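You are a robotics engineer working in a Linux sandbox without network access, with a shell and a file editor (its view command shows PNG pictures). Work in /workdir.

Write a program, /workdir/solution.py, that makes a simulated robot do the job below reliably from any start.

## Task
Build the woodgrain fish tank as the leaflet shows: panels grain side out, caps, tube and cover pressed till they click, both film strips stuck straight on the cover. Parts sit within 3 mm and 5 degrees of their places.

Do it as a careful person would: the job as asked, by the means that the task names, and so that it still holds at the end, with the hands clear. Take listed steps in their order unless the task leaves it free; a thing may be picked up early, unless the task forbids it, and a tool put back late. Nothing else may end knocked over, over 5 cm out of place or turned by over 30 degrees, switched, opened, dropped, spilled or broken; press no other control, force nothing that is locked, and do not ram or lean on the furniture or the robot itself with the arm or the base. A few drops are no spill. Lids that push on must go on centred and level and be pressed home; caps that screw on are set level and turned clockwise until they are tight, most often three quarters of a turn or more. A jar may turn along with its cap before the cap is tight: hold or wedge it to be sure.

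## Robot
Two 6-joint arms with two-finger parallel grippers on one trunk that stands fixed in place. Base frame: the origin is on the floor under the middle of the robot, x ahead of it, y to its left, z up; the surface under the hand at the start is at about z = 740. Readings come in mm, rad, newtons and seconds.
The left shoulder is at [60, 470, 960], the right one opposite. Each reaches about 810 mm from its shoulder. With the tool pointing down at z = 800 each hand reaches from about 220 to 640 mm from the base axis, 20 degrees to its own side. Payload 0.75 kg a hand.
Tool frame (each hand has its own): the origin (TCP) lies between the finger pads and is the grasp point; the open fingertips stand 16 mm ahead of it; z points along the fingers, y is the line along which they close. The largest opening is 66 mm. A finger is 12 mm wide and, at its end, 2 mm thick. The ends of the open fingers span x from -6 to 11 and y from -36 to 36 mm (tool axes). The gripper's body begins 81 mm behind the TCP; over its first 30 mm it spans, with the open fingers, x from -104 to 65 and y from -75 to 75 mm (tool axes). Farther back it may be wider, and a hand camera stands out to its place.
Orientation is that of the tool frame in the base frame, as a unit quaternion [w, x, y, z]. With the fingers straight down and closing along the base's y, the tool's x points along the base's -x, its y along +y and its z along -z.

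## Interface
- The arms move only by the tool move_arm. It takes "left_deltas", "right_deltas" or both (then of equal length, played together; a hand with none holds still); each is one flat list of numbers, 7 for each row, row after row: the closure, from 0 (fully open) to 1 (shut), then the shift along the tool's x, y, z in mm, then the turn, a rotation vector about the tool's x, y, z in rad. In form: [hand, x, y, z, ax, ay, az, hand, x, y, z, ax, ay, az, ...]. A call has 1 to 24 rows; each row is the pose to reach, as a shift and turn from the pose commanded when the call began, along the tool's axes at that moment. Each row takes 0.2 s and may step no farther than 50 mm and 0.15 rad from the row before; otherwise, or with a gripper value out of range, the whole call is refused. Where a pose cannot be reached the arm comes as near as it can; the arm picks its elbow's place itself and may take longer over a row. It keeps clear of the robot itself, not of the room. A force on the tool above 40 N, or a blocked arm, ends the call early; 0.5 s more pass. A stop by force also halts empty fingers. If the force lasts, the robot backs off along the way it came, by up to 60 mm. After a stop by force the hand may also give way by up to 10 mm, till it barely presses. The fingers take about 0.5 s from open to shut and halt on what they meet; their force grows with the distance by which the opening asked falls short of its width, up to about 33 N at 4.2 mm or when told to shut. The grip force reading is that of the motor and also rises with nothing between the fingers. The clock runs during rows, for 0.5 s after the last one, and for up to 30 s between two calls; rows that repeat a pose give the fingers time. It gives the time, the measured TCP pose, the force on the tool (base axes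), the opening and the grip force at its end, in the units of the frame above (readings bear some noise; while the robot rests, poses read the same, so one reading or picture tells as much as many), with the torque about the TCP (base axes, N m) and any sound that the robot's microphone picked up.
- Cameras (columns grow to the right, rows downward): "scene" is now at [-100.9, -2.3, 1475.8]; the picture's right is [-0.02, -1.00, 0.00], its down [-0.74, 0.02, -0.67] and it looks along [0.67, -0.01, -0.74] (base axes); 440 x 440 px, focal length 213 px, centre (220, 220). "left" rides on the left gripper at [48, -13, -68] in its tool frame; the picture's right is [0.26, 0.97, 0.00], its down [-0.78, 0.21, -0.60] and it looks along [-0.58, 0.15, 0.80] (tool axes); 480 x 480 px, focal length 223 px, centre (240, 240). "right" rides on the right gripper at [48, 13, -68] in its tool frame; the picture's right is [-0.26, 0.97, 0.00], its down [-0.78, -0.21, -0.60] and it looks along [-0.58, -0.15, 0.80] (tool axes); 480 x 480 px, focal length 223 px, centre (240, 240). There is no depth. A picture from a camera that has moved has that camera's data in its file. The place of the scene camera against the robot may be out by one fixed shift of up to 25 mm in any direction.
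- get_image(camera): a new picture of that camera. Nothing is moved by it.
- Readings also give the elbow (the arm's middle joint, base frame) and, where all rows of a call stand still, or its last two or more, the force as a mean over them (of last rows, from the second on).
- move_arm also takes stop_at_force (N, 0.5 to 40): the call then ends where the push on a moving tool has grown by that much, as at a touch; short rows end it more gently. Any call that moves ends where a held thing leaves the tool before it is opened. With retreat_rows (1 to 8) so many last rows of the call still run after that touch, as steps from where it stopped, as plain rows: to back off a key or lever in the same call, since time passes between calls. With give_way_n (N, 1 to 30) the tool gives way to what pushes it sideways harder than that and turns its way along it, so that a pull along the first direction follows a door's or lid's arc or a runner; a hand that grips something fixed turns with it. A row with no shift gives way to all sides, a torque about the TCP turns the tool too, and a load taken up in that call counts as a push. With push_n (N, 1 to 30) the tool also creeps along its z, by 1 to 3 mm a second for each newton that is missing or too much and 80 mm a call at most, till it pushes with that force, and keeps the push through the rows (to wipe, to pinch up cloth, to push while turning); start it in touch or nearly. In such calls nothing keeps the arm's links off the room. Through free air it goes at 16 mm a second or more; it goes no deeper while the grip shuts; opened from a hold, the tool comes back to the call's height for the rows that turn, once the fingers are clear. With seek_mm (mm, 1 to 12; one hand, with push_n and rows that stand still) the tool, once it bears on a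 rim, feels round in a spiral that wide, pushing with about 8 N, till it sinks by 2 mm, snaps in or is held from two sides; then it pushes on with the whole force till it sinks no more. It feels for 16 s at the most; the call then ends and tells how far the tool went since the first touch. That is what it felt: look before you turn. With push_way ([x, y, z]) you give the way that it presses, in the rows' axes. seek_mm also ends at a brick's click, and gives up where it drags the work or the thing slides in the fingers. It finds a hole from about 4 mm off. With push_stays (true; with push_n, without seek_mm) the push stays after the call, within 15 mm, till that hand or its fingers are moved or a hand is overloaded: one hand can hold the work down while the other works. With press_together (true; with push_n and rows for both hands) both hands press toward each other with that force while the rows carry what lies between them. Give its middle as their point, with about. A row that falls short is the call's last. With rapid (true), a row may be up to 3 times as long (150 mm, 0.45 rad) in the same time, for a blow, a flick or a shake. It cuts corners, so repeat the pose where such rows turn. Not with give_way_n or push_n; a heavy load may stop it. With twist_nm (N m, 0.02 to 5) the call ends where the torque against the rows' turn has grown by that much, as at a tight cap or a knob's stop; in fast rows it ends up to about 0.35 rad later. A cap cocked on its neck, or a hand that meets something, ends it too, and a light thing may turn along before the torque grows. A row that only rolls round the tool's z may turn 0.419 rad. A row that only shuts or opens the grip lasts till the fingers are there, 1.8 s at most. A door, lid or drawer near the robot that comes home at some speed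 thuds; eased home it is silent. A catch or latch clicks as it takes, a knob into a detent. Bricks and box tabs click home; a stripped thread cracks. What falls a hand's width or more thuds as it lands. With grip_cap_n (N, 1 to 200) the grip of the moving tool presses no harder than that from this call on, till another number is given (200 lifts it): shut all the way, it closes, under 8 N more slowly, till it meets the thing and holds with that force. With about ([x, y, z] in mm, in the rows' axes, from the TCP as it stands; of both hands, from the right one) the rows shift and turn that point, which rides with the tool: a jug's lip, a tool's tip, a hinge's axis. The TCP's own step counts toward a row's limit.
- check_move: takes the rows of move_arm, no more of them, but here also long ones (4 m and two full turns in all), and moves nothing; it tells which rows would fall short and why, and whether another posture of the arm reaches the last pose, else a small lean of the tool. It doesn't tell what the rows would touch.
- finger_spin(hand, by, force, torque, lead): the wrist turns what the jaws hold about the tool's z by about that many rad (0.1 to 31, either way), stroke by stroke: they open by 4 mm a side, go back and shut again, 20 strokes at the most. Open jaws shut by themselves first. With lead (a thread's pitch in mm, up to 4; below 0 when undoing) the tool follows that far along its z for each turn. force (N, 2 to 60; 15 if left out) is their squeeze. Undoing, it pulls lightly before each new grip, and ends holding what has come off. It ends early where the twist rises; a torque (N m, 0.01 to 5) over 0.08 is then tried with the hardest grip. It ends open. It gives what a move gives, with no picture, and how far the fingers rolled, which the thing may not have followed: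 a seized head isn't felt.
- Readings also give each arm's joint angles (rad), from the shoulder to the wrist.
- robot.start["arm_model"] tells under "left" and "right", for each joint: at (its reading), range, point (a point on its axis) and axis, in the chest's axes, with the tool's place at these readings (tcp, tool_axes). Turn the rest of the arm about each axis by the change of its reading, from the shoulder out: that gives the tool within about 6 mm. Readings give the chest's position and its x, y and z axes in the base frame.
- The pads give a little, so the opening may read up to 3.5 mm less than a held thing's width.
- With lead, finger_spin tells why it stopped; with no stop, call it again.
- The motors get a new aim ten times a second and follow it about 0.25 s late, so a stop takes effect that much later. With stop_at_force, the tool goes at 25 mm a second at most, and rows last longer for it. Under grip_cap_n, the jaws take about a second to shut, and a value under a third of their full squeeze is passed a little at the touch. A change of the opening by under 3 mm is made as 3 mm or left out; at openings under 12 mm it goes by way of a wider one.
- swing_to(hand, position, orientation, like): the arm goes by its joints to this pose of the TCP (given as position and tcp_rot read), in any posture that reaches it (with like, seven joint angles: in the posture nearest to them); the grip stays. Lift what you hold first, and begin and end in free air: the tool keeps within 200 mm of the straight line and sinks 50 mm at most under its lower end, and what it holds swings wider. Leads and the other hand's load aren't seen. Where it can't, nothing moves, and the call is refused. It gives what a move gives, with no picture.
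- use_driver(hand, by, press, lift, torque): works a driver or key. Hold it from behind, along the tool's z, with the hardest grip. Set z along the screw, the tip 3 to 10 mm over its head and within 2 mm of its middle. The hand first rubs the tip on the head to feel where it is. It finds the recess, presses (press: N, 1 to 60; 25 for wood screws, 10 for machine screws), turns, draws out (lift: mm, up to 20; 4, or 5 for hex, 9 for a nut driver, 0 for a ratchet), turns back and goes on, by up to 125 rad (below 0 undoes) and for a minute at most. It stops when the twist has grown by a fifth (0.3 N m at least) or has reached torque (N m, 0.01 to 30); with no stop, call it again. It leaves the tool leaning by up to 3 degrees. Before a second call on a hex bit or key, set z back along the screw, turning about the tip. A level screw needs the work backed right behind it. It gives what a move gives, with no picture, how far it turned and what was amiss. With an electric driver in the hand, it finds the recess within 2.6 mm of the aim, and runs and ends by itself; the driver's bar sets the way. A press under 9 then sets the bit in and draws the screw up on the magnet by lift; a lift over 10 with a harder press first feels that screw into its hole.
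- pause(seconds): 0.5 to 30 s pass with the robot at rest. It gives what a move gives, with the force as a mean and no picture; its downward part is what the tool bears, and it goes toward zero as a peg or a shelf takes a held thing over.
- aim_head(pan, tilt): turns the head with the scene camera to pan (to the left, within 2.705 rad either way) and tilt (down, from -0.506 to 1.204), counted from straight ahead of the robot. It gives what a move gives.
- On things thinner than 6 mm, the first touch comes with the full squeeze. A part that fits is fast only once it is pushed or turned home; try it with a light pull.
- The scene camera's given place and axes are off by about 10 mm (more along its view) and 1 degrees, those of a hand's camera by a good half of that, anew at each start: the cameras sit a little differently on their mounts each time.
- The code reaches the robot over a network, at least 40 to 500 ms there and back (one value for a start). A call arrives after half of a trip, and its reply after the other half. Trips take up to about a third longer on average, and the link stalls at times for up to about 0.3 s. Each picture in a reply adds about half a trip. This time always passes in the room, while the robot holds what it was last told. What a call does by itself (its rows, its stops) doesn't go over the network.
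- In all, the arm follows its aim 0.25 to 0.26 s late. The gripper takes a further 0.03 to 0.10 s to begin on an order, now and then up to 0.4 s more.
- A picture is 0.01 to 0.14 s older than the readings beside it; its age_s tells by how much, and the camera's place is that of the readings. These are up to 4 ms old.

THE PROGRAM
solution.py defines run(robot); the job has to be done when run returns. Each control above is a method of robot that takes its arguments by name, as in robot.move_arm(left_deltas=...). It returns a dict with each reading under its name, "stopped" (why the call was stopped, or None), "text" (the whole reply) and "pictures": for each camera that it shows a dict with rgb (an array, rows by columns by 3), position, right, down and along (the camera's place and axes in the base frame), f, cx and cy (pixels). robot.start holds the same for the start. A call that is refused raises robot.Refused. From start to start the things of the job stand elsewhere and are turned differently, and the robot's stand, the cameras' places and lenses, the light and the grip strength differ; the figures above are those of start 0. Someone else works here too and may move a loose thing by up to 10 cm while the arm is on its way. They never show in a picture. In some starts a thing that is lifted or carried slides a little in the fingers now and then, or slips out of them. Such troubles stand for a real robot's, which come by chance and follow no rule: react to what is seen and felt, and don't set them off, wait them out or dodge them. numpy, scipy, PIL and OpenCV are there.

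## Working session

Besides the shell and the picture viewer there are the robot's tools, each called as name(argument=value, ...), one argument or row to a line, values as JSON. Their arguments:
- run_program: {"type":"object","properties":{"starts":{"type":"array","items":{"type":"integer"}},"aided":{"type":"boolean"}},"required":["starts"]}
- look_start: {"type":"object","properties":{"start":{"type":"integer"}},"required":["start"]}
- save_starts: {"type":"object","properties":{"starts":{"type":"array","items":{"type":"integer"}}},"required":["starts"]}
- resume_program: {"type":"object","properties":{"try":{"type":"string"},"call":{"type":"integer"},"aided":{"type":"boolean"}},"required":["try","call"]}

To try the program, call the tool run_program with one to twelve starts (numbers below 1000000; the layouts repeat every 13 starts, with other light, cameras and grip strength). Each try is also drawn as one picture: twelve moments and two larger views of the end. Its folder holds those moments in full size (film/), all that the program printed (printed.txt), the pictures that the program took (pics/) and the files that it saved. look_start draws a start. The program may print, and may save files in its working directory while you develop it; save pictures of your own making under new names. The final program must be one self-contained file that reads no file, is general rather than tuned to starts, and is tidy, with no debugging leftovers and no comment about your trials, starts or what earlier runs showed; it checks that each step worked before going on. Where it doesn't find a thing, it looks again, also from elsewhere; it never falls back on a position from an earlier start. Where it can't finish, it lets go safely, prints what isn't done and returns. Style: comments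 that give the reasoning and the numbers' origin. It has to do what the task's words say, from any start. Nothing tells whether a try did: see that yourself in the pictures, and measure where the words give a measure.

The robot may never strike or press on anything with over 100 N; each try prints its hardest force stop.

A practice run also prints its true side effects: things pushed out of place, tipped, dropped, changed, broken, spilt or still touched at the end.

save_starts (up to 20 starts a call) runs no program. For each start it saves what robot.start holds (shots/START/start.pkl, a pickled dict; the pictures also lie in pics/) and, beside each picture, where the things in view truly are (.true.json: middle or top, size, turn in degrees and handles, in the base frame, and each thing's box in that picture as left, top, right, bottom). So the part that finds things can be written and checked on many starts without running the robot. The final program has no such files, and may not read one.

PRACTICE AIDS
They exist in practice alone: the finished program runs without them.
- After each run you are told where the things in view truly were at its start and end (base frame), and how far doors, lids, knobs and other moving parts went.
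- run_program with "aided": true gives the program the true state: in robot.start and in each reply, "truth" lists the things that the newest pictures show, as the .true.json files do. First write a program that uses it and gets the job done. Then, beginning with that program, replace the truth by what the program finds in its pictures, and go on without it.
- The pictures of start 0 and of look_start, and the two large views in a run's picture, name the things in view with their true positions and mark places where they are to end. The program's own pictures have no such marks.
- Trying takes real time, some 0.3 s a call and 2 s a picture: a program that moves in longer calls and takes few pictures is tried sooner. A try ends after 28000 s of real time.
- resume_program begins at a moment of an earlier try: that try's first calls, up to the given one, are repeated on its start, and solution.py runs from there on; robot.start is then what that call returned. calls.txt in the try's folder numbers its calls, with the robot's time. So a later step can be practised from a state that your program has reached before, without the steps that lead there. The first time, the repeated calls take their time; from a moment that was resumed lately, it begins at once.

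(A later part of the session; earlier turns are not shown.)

```bash
cd /workdir && cat src/10_geom.py src/20_shapes.py src/25_parts.py
```

```text
import copy
import itertools

import cv2
import numpy as np
from scipy import ndimage
from scipy.spatial import ConvexHull
from scipy.spatial.transform import Rotation

DEG = np.pi / 180
EX, EY, EZ = np.eye(3)


# ----------------------------------------------------------------------------
# Poses (4 x 4 matrices, mm) and twists (shift, then rotation vector)
# ----------------------------------------------------------------------------

def unit(v):
    v = np.asarray(v, float)
    return v / (np.linalg.norm(v, axis=-1, keepdims=True) + 1e-12)


def shift(x=0.0, y=0.0, z=0.0):
    T = np.eye(4)
    T[:3, 3] = x, y, z
    return T


def turn(axis, angle):
    """A turn about axis 0, 1 or 2."""
    i, j = (axis + 1) % 3, (axis + 2) % 3
    T = np.eye(4)
    T[i, i] = T[j, j] = np.cos(angle)
    T[j, i] = np.sin(angle)
    T[i, j] = -T[j, i]
    return T


def inv(T):
    out = np.eye(4)
    out[:3, :3] = T[:3, :3].T
    out[:3, 3] = -T[:3, :3].T @ T[:3, 3]
    return out


def apply(T, points):
    return np.asarray(points, float) @ T[:3, :3].T + T[:3, 3]


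def twist(v):
    T = shift(*v[:3])
    T[:3, :3] = cv2.Rodrigues(np.array(v[3:], float))[0]
    return T


def untwist(T):
    return np.r_[T[:3, 3], Rotation.from_matrix(T[:3, :3]).as_rotvec()]


def adjoint(T):
    """Turns a small twist in the frame T into one about the base's origin."""
    A = np.zeros((6, 6))
    A[:3, :3] = A[3:, 3:] = T[:3, :3]
    A[:3, 3:] = np.cross(T[:3, 3], T[:3, :3].T).T
    return A


def yaw_of(T):
    return np.arctan2(T[1, 0] - T[0, 1], T[0, 0] + T[1, 1])


def wrap(angle):
    return (angle + np.pi) % (2 * np.pi) - np.pi


# ----------------------------------------------------------------------------
# Kinematics. The lengths are the distances between the joints' points in
# robot.start["arm_model"]; its third joint is a dummy and is left out.
# ----------------------------------------------------------------------------

SIDE = {"left": 1, "right": -1}
UPPER_ARM = np.array([59.55, 0.0, 300.0])
FOREARM, HAND = 300.0, 199.75


def shoulder(side):
    return np.array([60.0, 470.0 * SIDE[side], 960.0])


def chain(side, q):
    """The tool's pose, and each joint's axis and a point on it."""
    s = SIDE[side]
    upper = shift(*shoulder(side)) @ turn(2, -s * q[0]) @ turn(1, q[1])
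    fore = upper @ shift(*UPPER_ARM) @ turn(1, q[2])
    wrist = fore @ shift(z=FOREARM) @ turn(2, -s * q[3]) @ turn(1, q[4])
    tool = wrist @ turn(2, -s * q[5]) @ shift(z=HAND)
    axes = np.array([-s * EZ, upper[:3, 1], fore[:3, 1], -s * fore[:3, 2], wrist[:3, 1], -s * wrist[:3, 2]])
    points = np.array([T[:3, 3] for T in (upper, upper, fore, wrist, wrist, wrist)])
    return tool, axes, points


def forward(side, q):
    return chain(side, q)[0]


def jacobian(side, q, about=None):
    """Shift of a point (the TCP if none is given) and turn, in base axes, per joint."""
    tool, axes, points = chain(side, q)
    about = tool[:3, 3] if about is None else about
    return np.vstack([np.cross(axes, about - points).T, axes.T])


def inverse(side, T):
    """Joint angles (elbow up, wrist bent down) for one pose or a stack of poses.

    A pose out of reach gives the stretched arm, which no joint limit used here admits."""
    s = SIDE[side]
    w = T[..., :3, 3] - HAND * T[..., :3, 2] - shoulder(side)
    heading = np.arctan2(w[..., 1], w[..., 0])
    upper, crook = np.linalg.norm(UPPER_ARM), np.arctan2(UPPER_ARM[0], UPPER_ARM[2])
    bend = np.arccos(np.clip(((w * w).sum(-1) - upper ** 2 - FOREARM ** 2) / (2 * upper * FOREARM), -1, 1))
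    lean = (np.arctan2(np.hypot(w[..., 0], w[..., 1]), w[..., 2])
            - np.arctan2(FOREARM * np.sin(bend), upper + FOREARM * np.cos(bend)))
    ch, sh, cp, sp = np.cos(heading), np.sin(heading), np.cos(lean + bend), np.sin(lean + bend)
    fore = np.stack([np.stack(axis, -1) for axis in
                     ((ch * cp, sh * cp, -sp), (-sh, ch, 0 * ch), (ch * sp, sh * sp, cp))], -2)
    M = fore @ T[..., :3, :3]
    return np.stack([-s * heading, lean - crook, bend + crook, -s * np.arctan2(M[..., 1, 2], M[..., 0, 2]),
                     np.arccos(np.clip(M[..., 2, 2], -1, 1)), -s * np.arctan2(M[..., 2, 1], -M[..., 2, 0])], -1)


def read_joints(side, reply):
    """The joint readings come in steps of 0.1 degrees (1 mm at the tool); the TCP
    reading is ten times finer, so both are fitted together."""
    q = np.array(reply[side + "_joint angles"], float)[[0, 1, 3, 4, 5, 6]]
    tool, J = forward(side, q), jacobian(side, q)
    read = Rotation.from_quat(np.roll(reply[side + "_tcp_rot"], -1))
    turned = (read * Rotation.from_matrix(tool[:3, :3]).inv()).as_rotvec()
    mm, rad = 0.05, 0.0006
    A = np.vstack([J[:3] / mm, J[3:] / rad, np.eye(6) / rad])
    b = np.r_[(reply[side + "_position"] - tool[:3, 3]) / mm, turned / rad, np.zeros(6)]
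    return q + np.linalg.lstsq(A, b, rcond=None)[0]


# ----------------------------------------------------------------------------
# Shapes: every thing is a few convex pieces, which serve both to predict its
# edges in a picture and to keep the hands off it.
# ----------------------------------------------------------------------------

# Typical RGB of each surface. Only the ratios across an edge are used, so
# brightness and colour cast drop out.
COLOURS = {
    "table": (185, 150, 105), "mat": (145, 180, 140), "mat edge": (105, 85, 55), "dark": (72, 68, 66),
    "shade": (30, 32, 28), "grain": (205, 135, 80), "grain side": (105, 65, 30), "pale": (240, 225, 185),
    "pale side": (140, 125, 95), "wood": (125, 90, 60), "white": (215, 210, 200), "silver": (175, 180, 175),
    "gold": (130, 100, 25), "unknown": (128, 128, 128),
}
COLOUR = {name: i for i, name in enumerate(COLOURS)}


class Piece:
    """A convex solid. `paint` is a colour's name or gives one for a face's normal."""

    def __init__(self, points, paint, creases=False, edges=True, glass=False):
        hull = ConvexHull(np.asarray(points, float))
        planes, face = np.unique(hull.equations.round(4) + 0.0, axis=0, return_inverse=True)
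        self.points = hull.points[hull.vertices]
        self.normals, self.offsets = planes[:, :3], planes[:, 3]
        self.colours = np.array([COLOUR[paint(n) if callable(paint) else paint] for n in self.normals])
        self.creases, self.glass = creases, glass
        found = [(*np.delete(hull.simplices[i], k), face[i], face[j])
                 for i, others in enumerate(hull.neighbors) for k, j in enumerate(others)
                 if edges and not glass and i < j and face[i] != face[j]]
        found = np.array(found, int).reshape(-1, 4)
        self.ends, self.faces = hull.points[found[:, :2]], found[:, 2:]


def box(xs, ys, zs, paint, bevel=0.0, **options):
    corners = np.array(list(itertools.product(xs, ys, zs)), float)
    if bevel:
        inward = bevel * np.sign(corners.mean(0) - corners)
        corners = np.vstack([corners + inward * (1 - axis) for axis in np.eye(3)])
    return Piece(corners, paint, **options)


def lathe(profile, paint, frame=np.eye(4), sides=20, **options):
    """A solid of revolution about z from (radius, height) pairs."""
    angles = np.arange(sides) * 2 * np.pi / sides
    points = [(r * np.cos(a), r * np.sin(a), z) for r, z in profile for a in angles]
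    return Piece(apply(frame, points), paint, **options)


def span(half, middle=0.0):
    return middle - half, middle + half


def lit(top, side):
    """The light comes from above, so upright faces are darker."""
    return lambda normal: top if normal[2] > 0.5 else side


BLACK = lit("dark", "shade")


# A part's frame: the origin under its middle, x away from the robot and y to the
# left when it stands as in the leaflet. Outer sizes are the parts' own; details
# were measured in close pictures.
D = dict(base=6., post=48., px0=59., px1=73., py0=99., py1=113., wall=4., slot=6., pegr=3.8, pegx=67.5, pegy=107.5,
         pb=1., rim=8., rimt=3., rimo=0., plate0=6., plate1=9., finx=-36., fint=5., finl=20., finz=27., lampx=28., reflw=15., refll=65.,
         blocky0=70., blocky1=78., blockw=12., blockz=31., clipy=58., clipw=11., clipz=25., padw=25., pady0=68., pady1=92., padz=13.,
         ctop=-2., clow=10., cb=.5, capr=8., capz=11., capd=7.6, tuber=8., tubee=7., tubel=60., hb=.7, droop=2.5)


def finger_shape(sign):
    """A finger, from its gripping face; the root only masks the picture."""
    blade = [(x, y, 13.5) for x in (-0.4, 9.9) for y in (0.1, 0.4)]
    blade += [(-22, 5.9, -48.1), (-22, 25, -48.1), (19.5, 6.2, -36.1), (19.5, 23.3, -36.1)]
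    root = [(x, y, z) for x, z in ((19, -34), (26, -42), (28, -50), (25, -58), (-23, -45), (-25, -90), (18, -90))
            for y in (4.5, 24.5 if z > -40 else 29)]
    return [Piece(np.array(blade) * [1, sign, 1], "shade"),
            Piece(np.array(root) * [1, sign, 1], "unknown", edges=False)]


def board_shape():
    return [box(span(170), span(430), (-9, 0), lit("mat", "mat edge"), creases=True)]


def rack_shape():
    return [box(span(72), span(50), (0, 8), "wood", edges=False)] + [
        box(span(2.5, x + side), span(50), (8, 18), "wood", edges=False)
        for x in (-57, -19, 19, 57) for side in (-5, 5)]


def block_shape():
    return [box(span(40), span(60), (0, 23.5), "unknown", edges=False)]


def rest_shape():
    return [box(span(18), span(50), (0, 8), "wood", edges=False)] + [
        box(span(4, x), span(4, y), (8, 25), "wood", edges=False) for x in (-13, 13) for y in (-44, 44)]


def strip_shape():
    """A film strip on its block; its overhanging ends droop."""
    flat = box(span(13.5), span(66), (-0.5, 0.5), "grain")
    return [flat] + [Piece([(x, s * y, z + dz) for x in span(13.5) for y, z in ((66, 0), (88, -D['droop'])) for dz in span(0.5)],
                           "grain") for s in (-1, 1)]


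def panel_shape(length):
    """The grain faces -x."""
    def paint(normal):
        return "pale" if normal[2] > 0.5 else "grain side" if normal[0] < -0.5 else "pale side"
    return [box(span(2), span(length / 2), (0, 40), paint, creases=True)]


def plinth_shape():
    pieces = [box(span(75), span(115), (0, D['base']), BLACK, D['pb'])]
    for sx, sy in itertools.product((-1, 1), repeat=2):
        x0, x1, y0, y1, w, s = (D[k] for k in ('px0', 'px1', 'py0', 'py1', 'wall', 'slot'))
        for xs, ys in (((x0, x1), (y0, y1)), ((x0, x0 + w), (y0 - s, y1)), ((x1 - w, x1), (y0 - s, y1)),
                       ((x0 - s, x1), (y0, y0 + w)), ((x0 - s, x1), (y1 - w, y1))):
            pieces.append(box(sx * np.array(xs), sy * np.array(ys), (D['base'] - 1, D['post']), BLACK, D['pb']))
        r = D['pegr']
        pieces.append(lathe([(r, 47), (r, 55), (r - 1, 56)], BLACK, shift(sx * D['pegx'], sy * D['pegy']), 12))
    return pieces


def tank_shape():
    """Only the black rim shows reliably; the glass is there to be kept clear of."""
    pieces = []
    o, t = D['rimo'], D['rimt']
    for s in (-1, 1):
        pieces += [box((s * (60 + o), s * (60 - t)), span(100 + o), (120 - D['rim'], 120), "shade"),
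                   box(span(60 + o), (s * (100 + o), s * (100 - t)), (120 - D['rim'], 120), "shade"),
                   box((s * 60, s * 57), span(100), (0, 120), "unknown", glass=True),
                   box(span(60), (s * 100, s * 97), (0, 120), "unknown", glass=True)]
    return pieces


def hood_shape():
    x, top = D['lampx'], D['plate1']
    pieces = [box(span(62), span(102), (D['plate0'], top), BLACK, D['hb']),
              box(span(56), span(96), (0, D['plate0']), "shade", edges=False),
              box(span(D['fint'], D['finx']), span(D['finl']), (top - 1, D['finz']), BLACK, 1.0),
              box(span(D['reflw'], x), span(D['refll']), (top - 1, top + 0.3), "silver")]
    for s in (-1, 1):
        pieces += [box(span(D['padw'], x), (s * D['pady0'], s * D['pady1']), (top, D['padz']), "dark", edges=False),
                   box(span(D['blockw'], x), (s * D['blocky0'], s * D['blocky1']), (D['padz'] - 1, D['blockz']), "white", 1.0)]
        pieces += [box(span(1.5, x + k * (D['clipw'] - 1.5)), span(2.5, s * D['clipy']), (top, D['clipz']), "white") for k in (-1, 1)]
    return pieces


def cover_shape():
    outline = ((28, 0), (28, 30), (D['ctop'], 30), (-28, D['clow']), (-28, 0))
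    return [Piece([(x, y, z) for x, z in outline for y in span(95)], BLACK, creases=True)]


def tube_shape():
    """The origin is in the middle of its axis."""
    return [lathe([(r, -half), (r, half)], paint, turn(0, np.pi / 2), 24)
            for r, half, paint in ((D['tuber'], D['tubel'], "white"), (D['tubee'], 68, "unknown"))]


def cap_shape():
    r, z, d = D['capr'], D['capz'], D['capd']
    dome = [(d * np.cos(a), z + (19 - z) * np.sin(a)) for a in np.array([20, 40, 60, 80]) * DEG]
    return [lathe([(r - 0.5, 0), (r, 0.5), (r, z)] + dome, "gold")]
```

```bash
cd /workdir && cat src/30_vision.py
```

```text
# ----------------------------------------------------------------------------
# One Kalman filter holds all that is uncertain: the errors of the arms'
# readings, the cameras' mounts and the pose of each thing on what carries it.
# Pictures update it through the things' edges. So whatever one picture shows
# together is known well against each other, whatever the readings' errors are.
# ----------------------------------------------------------------------------

class Node:
    """A frame that rides on its parent, with six states for the error of its pose."""

    size = 6

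    def __init__(self, world, name, parent=None, local=np.eye(4), pieces=()):
        self.world, self.name, self.parent, self.pieces = world, name, parent, list(pieces)
        self.local = local.copy()
        self.states = world.enrol(self)

    @property
    def pose(self):
        return self.local if self.parent is None else self.parent.pose @ self.local

    def gain(self):
        """The frame's twist in the base for a change of each state."""
        G = np.zeros((6, len(self.world.cov))) if self.parent is None else self.parent.gain()
        G[:, self.states] = adjoint(self.pose)[:, :self.size]
        return G

    def nudge(self, change):
        self.local = self.local @ twist(change)

    def doubt(self, sigmas):
        """It may have moved by about so much (mm and degrees, in its own axes)."""
        self.world.cov[self.states, self.states] += np.diag((np.array(sigmas) * [1, 1, 1, DEG, DEG, DEG]) ** 2)

    def put(self, parent, local, sigmas):
        """Starts anew from a pose on a parent."""
        self.parent, self.local = parent, local.copy()
        self.world.cov[self.states, :] = self.world.cov[:, self.states] = 0
        self.doubt(sigmas)

    def hand_to(self, parent):
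        """Changes the carrier, keeping the pose and all that is known of it."""
        F = np.eye(len(self.world.cov))
        F[self.states] = np.linalg.solve(adjoint(self.pose), self.gain() - parent.gain())
        self.parent, self.local = parent, inv(parent.pose) @ self.pose
        self.world.cov = F @ self.world.cov @ F.T

    def rides_on(self, other):
        return self is other or (self.parent is not None and self.parent.rides_on(other))


class Fixture(Node):
    """A frame whose pose on its parent is known exactly."""

    size = 0

    def nudge(self, change):
        pass


class Tool(Node):
    """The true tool frame: the read joint angles plus errors in three groups.

    Six fixed offsets, four sags in proportion to the weight's lever about a
    joint, and six loose angles (play, load) that are renewed as the arm moves."""

    size = 16
    LOOSE = np.array([3, 3, 4, 6, 6, 8]) * 1e-3

    def __init__(self, world, side):
        super().__init__(world, side + " hand")
        self.side, self.joints, self.local = side, np.zeros(6), np.zeros(self.size)
        world.cov[self.states, self.states] = np.diag(np.r_[np.full(6, 0.04), np.full(4, 0.02), self.LOOSE] ** 2)

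    def basis(self, q):
        levers = -jacobian(self.side, q, apply(forward(self.side, q), [0, 0, -110]))[2]
        return np.hstack([np.eye(6), np.diag(levers / [1, 500, 300, 100, 100, 1])[:, 1:5], np.eye(6)])

    def error(self, q):
        return self.basis(q) @ self.local

    @property
    def pose(self):
        return forward(self.side, self.joints + self.error(self.joints))

    def gain(self):
        G = np.zeros((6, len(self.world.cov)))
        true = self.joints + self.error(self.joints)
        G[:, self.states] = jacobian(self.side, true, np.zeros(3)) @ self.basis(self.joints)
        return G

    def nudge(self, change):
        self.local = self.local + change

    def loosen(self, share):
        """Lets so much of what is known of each loose angle lapse."""
        loose = np.arange(self.states.stop - 6, self.states.stop)
        keep = np.sqrt(1 - np.clip(share, 0, 1)) * np.ones(6)
        cov = self.world.cov
        cov[loose, :] *= keep[:, None]
        cov[:, loose] *= keep
        cov[loose, loose] += (1 - keep ** 2) * self.LOOSE ** 2
        self.local = self.local * np.r_[np.ones(self.size - 6), keep]

    def moved_to(self, q):
        self.loosen(1 - np.exp(-np.abs(q - self.joints).max() / 0.5))
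        self.joints = q


class View:
    """A picture and the camera's node."""

    def __init__(self, picture, camera):
        self.camera, self.f = camera, picture["f"]
        self.centre = np.array([picture["cx"], picture["cy"]]) - 0.5
        self.image = cv2.GaussianBlur(picture["rgb"].astype(np.float32), (0, 0), 0.6)
        self.size = len(self.image)

    def pixels(self, points):
        """Pixels of points given in the camera's frame."""
        return points[..., :2] / np.maximum(points[..., 2:], 1e-3) * self.f + self.centre

    def rays(self, pixels):
        flat = (pixels - self.centre) / self.f
        return np.concatenate([flat, np.ones_like(flat[..., :1])], -1)

    def inside(self, pixels, border=3):
        return ((pixels > border) & (pixels < self.size - 1 - border)).all(-1)

    def colours(self, pixels):
        grid = pixels.astype(np.float32)
        return cv2.remap(self.image, grid[..., 0], grid[..., 1], cv2.INTER_LINEAR, borderMode=cv2.BORDER_REPLICATE)


# Log RGB to brightness and two hues. The hues weigh more, as shadows leave them alone.
OPPONENT = np.array([[1 / 3, 1 / 3, 1 / 3], [2.5, -2.5, 0], [0.75, 0.75, -1.5]])


def tone(rgb):
    return np.log(np.asarray(rgb, np.float32) + 12) @ OPPONENT.T


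TONES = tone(list(COLOURS.values()))


def cast(view, placed, pixels):
    """Depth and colour of the first piece on the ray of each pixel."""
    rays = view.rays(pixels)
    depth, colour = np.full(len(rays), np.inf), np.full(len(rays), COLOUR["table"])
    for piece, T in placed:
        corners = apply(T, piece.points)
        if piece.glass or corners[:, 2].max() < 5:
            continue
        near = np.arange(len(rays))
        if corners[:, 2].min() > 5:
            spots = view.pixels(corners)
            (left, top), (right, bottom) = spots.min(0), spots.max(0)
            u, v = pixels.T
            near = np.flatnonzero((u >= left) & (u <= right) & (v >= top) & (v <= bottom))
        if not len(near):
            continue
        normals = piece.normals @ T[:3, :3].T
        slope = rays[near] @ normals.T + 1e-12
        reach = (normals @ T[:3, 3] - piece.offsets) / slope
        entries = np.where(slope < 0, reach, -np.inf)
        enter, leave = entries.max(1), np.where(slope > 0, reach, np.inf).min(1)
        hit = (enter < leave) & (enter > 0) & (enter < depth[near])
        depth[near[hit]] = enter[hit]
        colour[near[hit]] = piece.colours[entries[hit].argmax(1)]
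    return depth, colour


class Marks:
    """Points on the edges that a view should show, with the change of tone across each."""

    def __init__(self, view, bodies, others, spacing):
        to_camera = inv(view.camera.pose)
        frames = {body: to_camera @ body.pose for body in [*bodies, *others]}
        ends, owner = [np.zeros((0, 2, 3))], [np.zeros(0, int)]
        for i, body in enumerate(bodies):
            eye = inv(frames[body])[:3, 3]
            for piece in body.pieces:
                front = (piece.normals @ eye + piece.offsets > 0)[piece.faces]
                shown = front.any(1) if piece.creases else front[:, 0] != front[:, 1]
                ends.append(apply(frames[body], piece.ends[shown]))
                owner.append(np.full(shown.sum(), i))
        ends, owner = np.concatenate(ends), np.concatenate(owner)

        # Walk along the edges in fine steps and keep a point every `spacing` pixels.
        way = ends[:, 1] - ends[:, 0]
        counts = np.ceil(np.linalg.norm(way, axis=1) / 0.6).astype(int)
        edge = np.repeat(np.arange(len(ends)), counts)
        step = way[edge] / counts[edge, None]
        points = ends[edge, 0] + step * (np.arange(len(edge)) - (np.cumsum(counts) - counts)[edge] + 0.5)[:, None]
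        pixels = view.pixels(points)
        along = view.pixels(points + step) - pixels
        length = np.linalg.norm(along, axis=1) * (view.inside(pixels) & (points[:, 2] > 15))
        keep = np.flatnonzero(np.diff(np.cumsum(length) // spacing, prepend=0))
        points, pixels, along, owner = points[keep], pixels[keep], unit(along[keep]), owner[edge[keep]]
        across = along[:, ::-1] * [1, -1]

        # An edge counts where nothing hides it and no second edge runs right beside it.
        probes = pixels + np.array([-1.6, -0.15, 0, 0.15, 1.6])[:, None, None] * across
        placed = [(piece, T) for body, T in frames.items() for piece in body.pieces]
        depth, colour = (a.reshape(5, -1) for a in cast(view, placed, probes.reshape(-1, 2)))
        change = TONES[colour[3]] - TONES[colour[1]]
        keep = ((depth[2] > points[:, 2] - 0.7) & (colour[0] == colour[1]) & (colour[3] == colour[4])
                & (np.linalg.norm(change, axis=1) > 0.35) & (colour != COLOUR["unknown"]).all(0))
        self.view, self.bodies = view, bodies
        self.points, self.pixels, self.along, self.across, self.owner, self.change = (
            a[keep] for a in (points, pixels, along, across, owner, change))

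    def slopes(self):
        """Pixels across the edge for a change of each state."""
        camera = self.view.camera
        pose, (x, y, z) = camera.pose, self.points.T
        a, b = self.across.T
        push = np.stack([a, b, -(a * x + b * y) / z], 1) * (self.view.f / z)[:, None] @ pose[:3, :3].T
        wrench = np.hstack([push, np.cross(apply(pose, self.points), push)])
        base = camera.gain()
        H = np.zeros((len(wrench), base.shape[1]))
        for i, body in enumerate(self.bodies):
            H[self.owner == i] = wrench[self.owner == i] @ (body.gain() - base)
        return H

    def matches(self, reach):
        """For each pixel within `reach` across each edge: the exact place of a step
        of tone that peaks there, and how well (0 to 1) it suits the expected one."""
        steps = np.arange(-reach - 2, reach + 3)
        line = self.pixels[:, None] + steps[:, None] * self.across[:, None]
        rgb = sum(self.view.colours(line + k * self.along[:, None]) for k in (-1.3, 0, 1.3)) / 3
        way, size = unit(self.change), np.linalg.norm(self.change, axis=1)[:, None]
        level = (rgb * (way @ OPPONENT / (rgb.mean(1) + 12))[:, None]).sum(2)
        slope = level[:, 2:] - level[:, :-2]
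        before, here, after = slope[:, :-2], slope[:, 1:-1], slope[:, 2:]
        place = steps[2:-2] + 0.5 * (after - before) / np.maximum(2 * here - before - after, 1e-6)
        tones = tone(rgb)
        jump = tones[:, 4:] - tones[:, :-4]
        rise = (jump * way[:, None]).sum(2)
        likeness = rise / (np.linalg.norm(jump, axis=2) + 1e-6)
        quality = np.clip((rise - 0.1) / (0.35 * size), 0, 1) * np.clip((likeness - 0.3) / 0.4, 0, 1)
        peak = (here > before) & (here >= after) & (here > 0.03) & self.view.inside(line[:, 2:-2], 1)
        return np.where(peak, place, 0), quality * peak


class World:
    def __init__(self):
        self.nodes, self.cov = [], np.zeros((0, 0))
        self.random = np.random.default_rng(0)

    def enrol(self, node):
        self.nodes.append(node)
        self.cov = np.pad(self.cov, (0, node.size))
        return slice(len(self.cov) - node.size, len(self.cov))

    def save(self):
        return self.cov.copy(), [(node.parent, node.local) for node in self.nodes]

    def restore(self, saved):
        self.cov = saved[0].copy()
        for node, (parent, local) in zip(self.nodes, saved[1]):
            node.parent, node.local = parent, local

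    def nudge(self, change):
        for node in self.nodes:
            node.nudge(change[node.states])

    def marks(self, view, bodies, spacing=4.0):
        return Marks(view, bodies, [node for node in self.nodes if node.pieces], spacing)

    def search(self, marks, H, reach):
        """The change of the states that lays most edges on suitable steps of tone.

        A cloud of guesses from the filter's own spread is drawn ever tighter round
        the best ones, on scores that are blurred ever less."""
        values, vectors = np.linalg.eigh(self.cov)
        root = vectors * np.sqrt(np.maximum(values, 0))
        U, S, Vt = np.linalg.svd(H @ root, full_matrices=False)
        count = int(np.clip((S > np.sqrt(len(H))).sum(), 1, 8))
        modes, spread = U[:, :count] * S[:count], S[:count] / np.sqrt(len(H))
        quality = marks.matches(reach)[1]
        rows = np.arange(len(H))
        guesses = self.random.normal(size=(1500, count)) * np.linspace(0, 1.6, 1500)[:, None] ** 0.5
        for blur in np.geomspace(max(spread[0] / 2.5, 1.5), 1.0, 7):
            ramp = np.arange(-int(2.5 * blur), int(2.5 * blur) + 1)
            scores = ndimage.grey_dilation(np.log(quality + 1e-4), structure=-0.5 * (ramp[None] / blur) ** 2)
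            scores = np.pad(np.exp(scores), ((0, 0), (1, 1)))
            at = np.clip(np.rint(guesses @ modes.T).astype(int) + reach + 1, 0, 2 * reach + 2)
            total = scores[rows, at].mean(1) - 0.003 * (guesses ** 2).sum(1)
            best = guesses[np.argsort(-total)[:30]]
            jitter = self.random.normal(size=(600, count)) * np.minimum(blur / spread / np.sqrt(count), 0.6)
            guesses = np.vstack([best, np.tile(best, (20, 1)) + jitter])
        return root @ Vt[:count].T @ best[0]

    def fit(self, view, bodies, search=True):
        """Updates the filter from the edges of these bodies. Gives each one's support:
        the share of its expected edge points that the picture shows, and their number."""
        moved = np.zeros(len(self.cov))
        identity = np.eye(len(moved))
        information = 0 * identity
        if search:
            marks = self.marks(view, bodies, 6.0)
            if len(marks.owner) > 5:
                H = marks.slopes()
                spread = np.sqrt(np.percentile(((H @ self.cov) * H).sum(1), 80))
                if spread > 1.5:
                    moved = self.search(marks, H, int(np.clip(3 * spread, 8, 60)))
                    self.nudge(moved)
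        for widths in ((3.0, 2.5, 2.0, 1.5), (1.5, 1.2, 1.0, 0.8), (0.8, 0.7)):
            marks = self.marks(view, bodies)
            if not len(marks.owner):
                return {body: (0.0, 0) for body in bodies}
            H = marks.slopes()
            place, quality = marks.matches(int(3 * widths[0]) + 1)
            change = 0 * moved
            for width in widths:
                miss = place - (H @ change)[:, None]
                pull = quality * np.exp(-0.5 * (miss / width) ** 2)
                total = pull.sum(1)
                # Errors along an edge go together, so a point counts as if it were
                # 1.2 pixels off, not the 0.2 that its own noise would give.
                weight = total / (total + 0.2) / max(1.2, width) ** 2
                target = (pull * place).sum(1) / (total + 1e-9) + H @ moved
                information = H.T @ (H * weight[:, None])
                change = np.linalg.solve(identity + self.cov @ information, self.cov @ (H.T @ (weight * target))) - moved
            self.nudge(change)
            moved = moved + change
        cov = np.linalg.solve(identity + self.cov @ information, self.cov)
        self.cov = (cov + cov.T) / 2
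        return self.support(view, bodies)

    def support(self, view, bodies, within=1.2):
        marks = self.marks(view, bodies)
        if not len(marks.owner):
            return {body: (0.0, 0) for body in bodies}
        place, quality = marks.matches(int(within) + 1)
        found = ((np.abs(place) < within) & (quality > 0.3)).any(1)
        counts = np.bincount(marks.owner, minlength=len(bodies))
        shares = np.bincount(marks.owner, found, len(bodies)) / np.maximum(counts, 1)
        return {body: (shares[i], counts[i]) for i, body in enumerate(bodies)}
```

```bash
cd /workdir && cat dev/lib.py dev/cal.py dev/fingers.py dev/base1.py
```

```text
import os; os.environ['OPENBLAS_NUM_THREADS']='1'
import pickle,glob,sys,time,os
for _f in sorted(glob.glob('/workdir/src/[1-3]*.py')): exec(open(_f).read())
np.set_printoptions(precision=2, suppress=True, linewidth=170)
def campose(p):
    T=np.eye(4); T[:3,:3]=Rotation.from_matrix(np.array([p['right'],p['down'],p['along']]).T).as_matrix(); T[:3,3]=p['position']; return T
NOM={'left':twist([47.5,-12.6,-68,*(np.array([-31.2,-24.0,72.37])*DEG)]),'right':twist([47.6,12.6,-68,*(np.array([-25.66,-33.38,100.8])*DEG)])}
def load(r): return pickle.load(open(glob.glob(f'/workdir/runs/{r}*/log.pkl')[0],'rb'))
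def show6(T): return untwist(T)*[1,1,1,1/DEG,1/DEG,1/DEG]
def overlay(world,view,rgb,bodies,scale=2,crop=None,gamma=.7,flip=True,spacing=None,text=''):
    m=world.marks(view,bodies,spacing or max(6./scale,1))
    im=(255*(rgb[...,::-1]/255.)**gamma).astype(np.uint8)
    n=len(im); px=m.pixels.copy()
    if flip: im=im[::-1,::-1]; px=n-1-px
    x0=y0=0
    if crop:
        x0,y0,w=crop; x0=int(np.clip(x0-w//2,0,n-w)); y0=int(np.clip(y0-w//2,0,n-w)); im=im[y0:y0+w,x0:x0+w]
    im=cv2.resize(np.ascontiguousarray(im),None,fx=scale,fy=scale,interpolation=cv2.INTER_CUBIC)
    if len(px):
        pl,q=m.matches(2); ok=((abs(pl)<1.2)&(q>.3)).any(1)
        for p,o in zip((px-[x0,y0]+.5)*scale-.5,ok):
            cv2.circle(im,(int(round(p[0])),int(round(p[1]))),1 if scale>1.2 else 0,(0,255,255) if o else (0,0,255),-1)
    cv2.putText(im,text,(4,14),0,.5,(255,255,0),1)
    return im
def sheet(ims,cols,name='a'):
    h=max(i.shape[0] for i in ims); w=max(i.shape[1] for i in ims)
    ims=[np.pad(i,((0,h-i.shape[0]),(0,w-i.shape[1]),(0,0))) for i in ims]
    while len(ims)%cols: ims.append(np.zeros_like(ims[0]))
    cv2.imwrite(f'/workdir/v/{name}.png',np.vstack([np.hstack(ims[i:i+cols]) for i in range(0,len(ims),cols)]))
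from scipy.spatial import cKDTree
def measure(world,view,bodies,within=1.5,spacing=3.):
    m=world.marks(view,bodies,spacing)
    if not len(m.owner): return m,np.zeros(0),np.zeros(0,bool)
    pl,q=m.matches(int(within)+1); sc=q*np.exp(-.5*(pl/within)**2)*(abs(pl)<within); k=sc.argmax(1); i=np.arange(len(k))
    return m,pl[i,k],(q[i,k]>.3)&(sc[i,k]>0)
def shape_slopes(world,view,bodies,m,variants,delta):
    """pixel shift of each mark per mm of each parameter; variants[k] = {body: pieces}"""
    K=np.zeros((len(m.owner),len(variants)))
    C=inv(view.camera.pose)
    for k,var in enumerate(variants):
        for i,b in enumerate(bodies):
            if b not in var: continue
            sel=np.flatnonzero(m.owner==i)
            if not len(sel): continue
            E=apply(C@b.pose,np.concatenate([p.ends for p in var[b]])); E0=apply(C@b.pose,np.concatenate([p.ends for p in b.pieces]))
            def near(E,X,dirs=None):
                d=E[:,1]-E[:,0]; t=np.clip(((X[:,None]-E[:,0])*d).sum(2)/(d*d).sum(1),0,1); Q=E[:,0]+t[...,None]*d
                D=np.linalg.norm(Q-X[:,None],axis=2)
                if dirs is not None: D=D+5*(1-abs(dirs@unit(d).T))
                j=D.argmin(1); return Q[np.arange(len(X)),j],unit(d[j])
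            _,dirs=near(E0,m.points[sel]); Q,_=near(E,m.points[sel],dirs)
            K[sel,k]=((view.pixels(Q)-m.pixels[sel])*m.across[sel]).sum(1)/delta
    return K
exec(open('/workdir/dev/lib.py').read())
def truepose(t):
    if 'cap' in t['name'] or 'panel' in t['name'] or 'tank' in t['name'] or 'cover' in t['name']: z=t['foot_top_z'][0]
    else: z=t['centre'][2]
    return shift(*t['centre'][:2],z)@turn(2,(t['yaw']+90)*DEG)
def build(start,truth=None):
    import json
    T=truth or json.load(open(f'/workdir/shots/{start}/pics/000_scene.true.json'))['things']
    w=World(); B={}
    tu=[t for t in T if t['name']=='lamp tube'][0]; Tt=truepose(tu); Tt[2,3]=749
    board=B['board']=Node(w,'board',None,Tt@shift(110,300),board_shape())
    for n,p,f in (('rack',(-68,280,0),rack_shape),('block',(-107.5,0,0),block_shape),('rest',(-110,-300,0),rest_shape)): B[n]=Fixture(w,n,board,shift(*p),f())
    for i,t in enumerate(T):
        n=t['name'].split()[-1]; P=truepose(t); sg=[.5,.5,.1,0,0,.4]
        if n=='panel':
            f=lambda L=t['size'][0]:panel_shape(L); P=P@shift(0,0,20)@turn(1,-5*DEG)@shift(0,0,-20); sg=[.5,.5,.3,0,1,.2]
        elif n in('plinth','tank','hood','cover','tube','cap','strip'): f=globals()[n+'_shape']
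        else: continue
        if n=='strip': P[2,3]=773.5; sg=[.3,.3,.5,0,0,.1]
        if n=='tube': sg=[.3,.3,.5,0,0,.1]
        if n=='hood' and t['tilt']: P=shift(*t['centre'])@turn(2,(t['yaw']+90)*DEG)@turn(1,t['tilt']*DEG)@shift(z=-15.5); sg=[1,1,1,1,1,1]
        b=B[n if n not in B else n+str(i)]=Node(w,n,board,inv(board.pose)@P,f()); b.doubt(sg); b.maker=f
    A={}
    for side in SIDE:
        t=Tool(w,side); c=Node(w,'cam',t,NOM[side]); c.doubt([4,4,4,.45,.45,.45])
        F=[Fixture(w,'finger',t,shift(y=33*k),finger_shape(k)) for k in (1,-1)]
        A[side]=(t,c,F)
    return w,B,A
def step(w,B,A,l):
    t,c,F=A[l['side']]; t.moved_to(read_joints(l['side'],l['read']))
    for f,k in zip(F,(1,-1)): f.local=shift(y=k*l['read'][l['side']+'_width']/2)
    return View(l['pic'],c)
if __name__=='__main__':
  Tool.LOOSE=Tool.LOOSE*3
  for start in (2,3,10):
    L=load(f'005_start{start}'); w,B,A=build(start); bodies=[b for b in B.values()]
    out=[]; ims=[]; seen={'left':0,'right':0}; t0=time.time()
    for i,l in enumerate(L):
        v=step(w,B,A,l); t,c,F=A[l['side']]
        if i<41: t.loosen(.3)
        if i in (0,41,42,43,44,45,91,92,93,94,95): w.fit(v,F)
        before=c.pose; sv=w.save()
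        s=w.fit(v,bodies); n=sum(x[1] for x in s.values()); sh=sum(x[0]*x[1] for x in s.values())/max(n,1)
        out.append((l['side'],t.joints,t.pose,c.pose,sh,n,[(nd.local) for nd in w.nodes]))
        if i in (0,50,60,70,91,100,110,120): ims.append(overlay(w,v,l['pic']['rgb'],bodies,1,spacing=2.5,text=f'{i} {sh:.2f}'))
        if sh<.4: w.restore(sv)
    print(start,time.time()-t0,np.array([o[4] for o in out]).round(1))
    for side in SIDE: print(A[side][0].local*1000,show6(inv(NOM[side])@A[side][1].local))
    pickle.dump(out,open(f'/workdir/dev/cal{start}.pkl','wb'))
    if start==2: sheet(ims,4)
exec(open('/workdir/dev/lib.py').read())
P=dict(xf=8.4,xb=0.,y0=0.,xbb=-22.3,ybb=6.,xk=19.5,yk=22.5,zt=17.)
def finger(P,s):
    g=P
    blade=[(g['xf'],g['y0'],g['zt']),(g['xb'],g['y0'],g['zt']),(g['xf'],g['y0']+.3,g['zt']),(g['xb'],g['y0']+.3,g['zt']),(g['xbb'],g['ybb'],-50),(g['xbb'],25,-50),(g['xk'],6.2,-38),(g['xk'],g['yk'],-38)]
    root=[(x,y,z) for x,z in ((16,-35),(25,-45),(25,-56),(-30,-47),(-30,-90),(17,-90)) for y in (5,29)]
    return [Piece(np.array(blade)*[1,s,1],'shade'),Piece(np.array(root)*[1,s,1],'unknown',edges=False)]
groups=[]
for s in range(33):
    st=pickle.load(open(f'/workdir/shots/{s}/start.pkl','rb'))
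    for side in SIDE:
        g=[(st['pictures'][side],st[side+'_width'])]
        if side=='left' and s in (0,2,10):
            L=load({0:'004',2:'008_start2',10:'008_start10'}[s]); g+=[(l['pic'],l['read']['left_width']) for l in L[:5]]
        groups.append((s,side,g))
names=list(P)
for it in range(8):
    A=np.eye(len(names))/25; b=np.zeros(len(names)); M=[]; ims=[]; S=[]
    for s,side,g in groups:
        w=World(); cam=Node(w,'cam',None,NOM[side]); cam.doubt([4,4,4,.5,.5,.5]); P0=w.cov.copy()
        F=[Fixture(w,'f',None,np.eye(4),finger(P,k)) for k in (1,-1)]
        if s==0 and side=='left': VV=[[finger({**P,n:P[n]+.2},k) for k in (1,-1)] for n in names]
        var=[dict(zip(F,v)) for v in VV]
        def setw(x): F[0].local=shift(y=x/2); F[1].local=shift(y=-x/2)
        for p,wd in g: setw(wd); sup=w.fit(View(p,cam),F)
        S.append(min(v[0] for v in sup.values()))
        H=[];K=[];r=[]
        for p,wd in g:
            setw(wd); v=View(p,cam); m,d,ok=measure(w,v,F,3 if it<2 else 1.5)
            H.append(m.slopes()[ok]); K.append(shape_slopes(w,v,F,m,var,.2)[ok]); r.append(d[ok])
            if s in (10,0) : ims.append(overlay(w,v,p['rgb'],F,1,spacing=3))
        H,K,r=map(np.concatenate,(H,K,r)); mv=untwist(inv(NOM[side])@cam.local)
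        Si=np.linalg.inv(H@P0@H.T+np.eye(len(r))); A+=K.T@Si@K; b+=K.T@Si@(r+H@mv)
        M.append(np.r_[cam.local[:3,3]-NOM[side][:3,3],mv[3:]/DEG,r.std()])
    d=np.linalg.solve(A,b)
    for n,x in zip(names,d): P[n]+=x
    M=np.array(M); print({k:round(float(v),2) for k,v in P.items()},M.mean(0),M.std(0),np.sort(S)[:5])
print(np.sqrt(np.diag(np.linalg.inv(A)))); print(M[:8])
sheet(ims[:12],4)
import numpy as np, cv2, pickle, time, os
from scipy.spatial.transform import Rotation as Rot
np.set_printoptions(precision=2, suppress=True, linewidth=170)
def unit(v):
    v=np.asarray(v,float); return v/np.linalg.norm(v)
def q2R(q): return Rot.from_quat([q[1],q[2],q[3],q[0]]).as_matrix()
def R2q(R):
    q=Rot.from_matrix(R).as_quat(); return [q[3],q[0],q[1],q[2]]
def rv(R): return Rot.from_matrix(R).as_rotvec()
def ex(v): return Rot.from_rotvec(v).as_matrix()
CAM={'left':(np.array([48,-13,-68.]),np.array([[.26,.97,0],[-.78,.21,-.6],[-.58,.15,.8]]).T),
     'right':(np.array([48,13,-68.]),np.array([[-.26,.97,0],[-.78,-.21,-.6],[-.58,-.15,.8]]).T)}
CAM={k:(p,Rot.from_matrix(R).as_matrix()) for k,(p,R) in CAM.items()}
DOWN=np.diag([-1.,1,-1])
class Arm:
    def __init__(s,robot,side):
        s.r=robot; s.side=side; s.last=robot.start
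        s.p,s.R=s.meas(); s.g=0.
    def meas(s):
        return np.array(s.last[s.side+'_position'],float),q2R(s.last[s.side+'_tcp_rot'])
    def go(s,p,R=None,g=None,step=40,**kw):
        R=s.R if R is None else R
        if g is not None: s.g=g
        p=np.array(p,float)
        while True:
            d=s.R.T@(p-s.p); w=rv(s.R.T@R)
            n=int(max(np.linalg.norm(d)/step,np.linalg.norm(w)/.14))+1
            m=min(n,24)
            rows=[]
            for i in range(1,m+1): rows+=[s.g,*(d*i/n),*(w*i/n)]
            s.last=s.r.move_arm(**{s.side+'_deltas':[float(x) for x in rows]},**kw)
            s.p=s.p+s.R@d*m/n; s.R=s.R@ex(w*m/n)
            if m==n or s.last['stopped']: break
        mp,mR=s.meas()
        pass
        return s.last
    def view(s,target,dirn,dist,up):
        z=unit(dirn); x=unit(np.cross(up,z)); y=np.cross(z,x)
        Rc=np.array([x,y,z]).T
        cp,cR=CAM[s.side]
        R=Rc@cR.T; p=np.array(target)-z*dist-R@cp
        s.go(p,R)
        return s.r.get_image(camera=s.side)
def Rx(a): c,s=np.cos(a),np.sin(a); return np.array([[1,0,0],[0,c,-s],[0,s,c]])
def Ry(a): c,s=np.cos(a),np.sin(a); return np.array([[c,0,s],[0,1,0],[-s,0,c]])
def Rz(a): c,s=np.cos(a),np.sin(a); return np.array([[c,-s,0],[s,c,0],[0,0,1]])
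SG={'left':1,'right':-1}
UP=np.array([59.55,0,300.]); FORE=300.; HAND=199.75
def fk(side,q):
    s=SG[side]
    R=Rz(-s*q[0])@Ry(q[1]); p=np.array([60,470*s,960.])+R@UP
    R=R@Ry(q[2]); p=p+R[:,2]*FORE
    R=R@Rz(-s*q[3])@Ry(q[4])@Rz(-s*q[5])
    return p+R[:,2]*HAND,R
def ik(side,p,R):
    s=SG[side]
    w=p-R[:,2]*HAND-[60,470*s,960.]
    h=np.arctan2(w[1],w[0]); d=np.linalg.norm(w); a=np.linalg.norm(UP); o=np.arctan2(UP[0],UP[2])
    c=(d*d-a*a-FORE**2)/(2*a*FORE)
    if abs(c)>1: return None
    e=np.arccos(c)
    u=np.arctan2(np.hypot(w[0],w[1]),w[2])-np.arctan2(FORE*np.sin(e),a+FORE*c)
    M=(Rz(h)@Ry(u+e)).T@R
    return np.array([-s*h,u-o,e+o,-s*np.arctan2(M[1,2],M[0,2]),np.arccos(M[2,2]),-s*np.arctan2(M[2,1],-M[2,0])])
def q6(r,side): return np.array(r[side+'_joint angles'])[[0,1,3,4,5,6]]
def ok(side,p,R):
    q=ik(side,p,R)
    return q is not None and q[1]<1.2 and q[2]>.45 and q[4]<2.15 and abs(q[5])<3 and abs(q[3])<2.5
def tool(az,tilt,roll=0):
    """tool leaning by tilt toward azimuth az, camera looking toward az+roll"""
    return Rz(np.radians(az))@Ry(-np.radians(tilt))@Rz(np.radians(roll))@DOWN
LOG=[]
def snap(A,p,R,g=None,tag=''):
    p=np.array(p,float)
    if not ok(A.side,p,R): print('UNREACHABLE',tag,p); return
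    m=A.go(p,R,g); r=A.r.get_image(camera=A.side)
    LOG.append(dict(side=A.side,tag=tag,cmd=(A.p.copy(),A.R.copy()),read={k:v for k,v in m.items() if k!='pictures'},pic=r['pictures'][A.side],truth=r.get('truth')))
def dump(): pickle.dump(LOG,open('log.pkl','wb'))
```

View /workdir/start0/pics/000_scene.png

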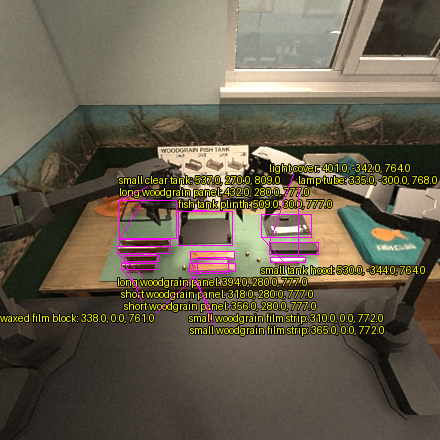

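```bash
cd /workdir && cat dev/lm.py dev/zm.py tr.py && python3 dev/zm.py 004 1 1 38:240:240:200 && python3 tr.py 0 && ls runs/004_start0 runs/004_start0/film | head -40
```

```text
#!/usr/bin/env python3
# usage: lm.py run cols scale gamma idx...   montage from log.pkl
import sys,cv2,numpy as np,pickle,glob
L=pickle.load(open(glob.glob(f'/workdir/runs/{sys.argv[1]}*/log.pkl')[0],'rb'))
cols,sc,gam=int(sys.argv[2]),float(sys.argv[3]),float(sys.argv[4])
ims=[]
for i in map(int,sys.argv[5:]):
    im=L[i]['pic']['rgb'][::-1,::-1,::-1]
    im=(255*(im/255.)**gam).astype(np.uint8)
    im=cv2.resize(im,None,fx=sc,fy=sc,interpolation=cv2.INTER_CUBIC if sc>=1 else cv2.INTER_AREA)
    cv2.putText(im,f"{i} {L[i]['tag']}",(4,14),0,.5,(0,255,255),1)
    ims.append(im)
while len(ims)%cols: ims.append(np.zeros_like(ims[0]))
cv2.imwrite('/workdir/v/a.png',np.vstack([np.hstack(ims[i:i+cols]) for i in range(0,len(ims),cols)]))
#!/usr/bin/env python3
# usage: zm.py run cols gamma idx:cx:cy:half ...  (coordinates in the upside-down montage view)
import sys,cv2,numpy as np,pickle,glob
L=pickle.load(open(glob.glob(f'/workdir/runs/{sys.argv[1]}*/log.pkl')[0],'rb'))
cols,gam=int(sys.argv[2]),float(sys.argv[3])
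ims=[]
for a in sys.argv[4:]:
    i,x,y,h=map(int,a.split(':'))
    im=L[i]['pic']['rgb'][::-1,::-1,::-1]
    im=cv2.getRectSubPix(np.ascontiguousarray(im),(2*h,2*h),(x-.5,y-.5))
    im=cv2.resize(im,(480,480),interpolation=cv2.INTER_CUBIC)
    im=(255*(im/255.)**gam).astype(np.uint8)
    cv2.putText(im,a,(4,14),0,.5,(0,255,255),1)
    ims.append(im)
while len(ims)%cols: ims.append(np.zeros_like(ims[0]))
cv2.imwrite('/workdir/v/a.png',np.vstack([np.hstack(ims[i:i+cols]) for i in range(0,len(ims),cols)]))
import json,pickle,sys
for s in map(int,sys.argv[1:]):
    d=json.load(open(f'shots/{s}/pics/000_scene.true.json'))
    st=pickle.load(open(f'shots/{s}/start.pkl','rb'))
    print('---',s,st['left_position'],st['right_position'],st['head pan, tilt'],st['pictures']['scene']['position'],st['pictures']['scene']['f'],st['pictures']['left']['f'],st['pictures']['right']['f'])
    print('; '.join(f"{t['name'].split()[0][:2]}.{t['name'].split()[-1]} {t['centre'][0]:.0f},{t['centre'][1]:.0f},{t['centre'][2]:.0f} y{t['yaw']:.0f}" for t in d['things']))
    print(set((t['name'],tuple(t['size']),t['tilt']) for t in d['things'])-set((t['name'],tuple(t['size']),t['tilt']) for t in json.load(open(f'shots/0/pics/000_scene.true.json'))['things']))
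--- 0 [332.0, 123.5, 1004.2] [330.7, -126.4, 1023.7] [-0.021, 0.831] [-100.9   -2.3 1475.8] 212.8 223.1 223.1
fi.plinth 509,30,777 y-90; lo.panel 394,280,777 y-90; lo.panel 432,280,777 y-90; sh.panel 318,280,777 y-90; sh.panel 356,280,777 y-90; sm.tank 537,270,809 y-90; sm.hood 530,-344,764 y92; sm.strip 310,0,772 y-90; sm.strip 365,0,772 y-90; co.cap 318,111,758 y-24; co.cap 344,-188,758 y-176; co.cap 697,-268,749 y96; co.cap 374,-146,758 y137; la.tube 335,-300,768 y-90; li.cover 401,-342,764 y88; wa.block 338,0,761 y-90
set()
runs/004_start0:
calls.txt
film
film.png
log.pkl
pics
printed.txt
solution.py

runs/004_start0/film:
00_0s.png
01_11s.png
02_16s.png
03_26s.png
04_32s.png
05_45s.png
06_53s.png
07_65s.png
08_73s.png
09_83s.png
10_91s.png
11_100s.png
```

View /workdir/v/a.png

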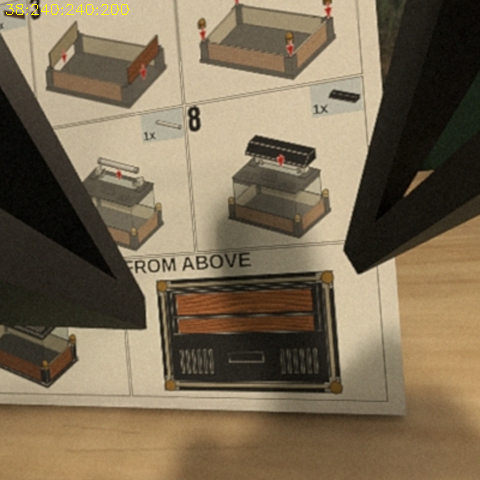

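```bash
cd /workdir && python3 dev/lm.py 004 4 0.8 0.6 1 4 7 11 17 20 22 25 27 29 32 34
```

```text
(no output)
```

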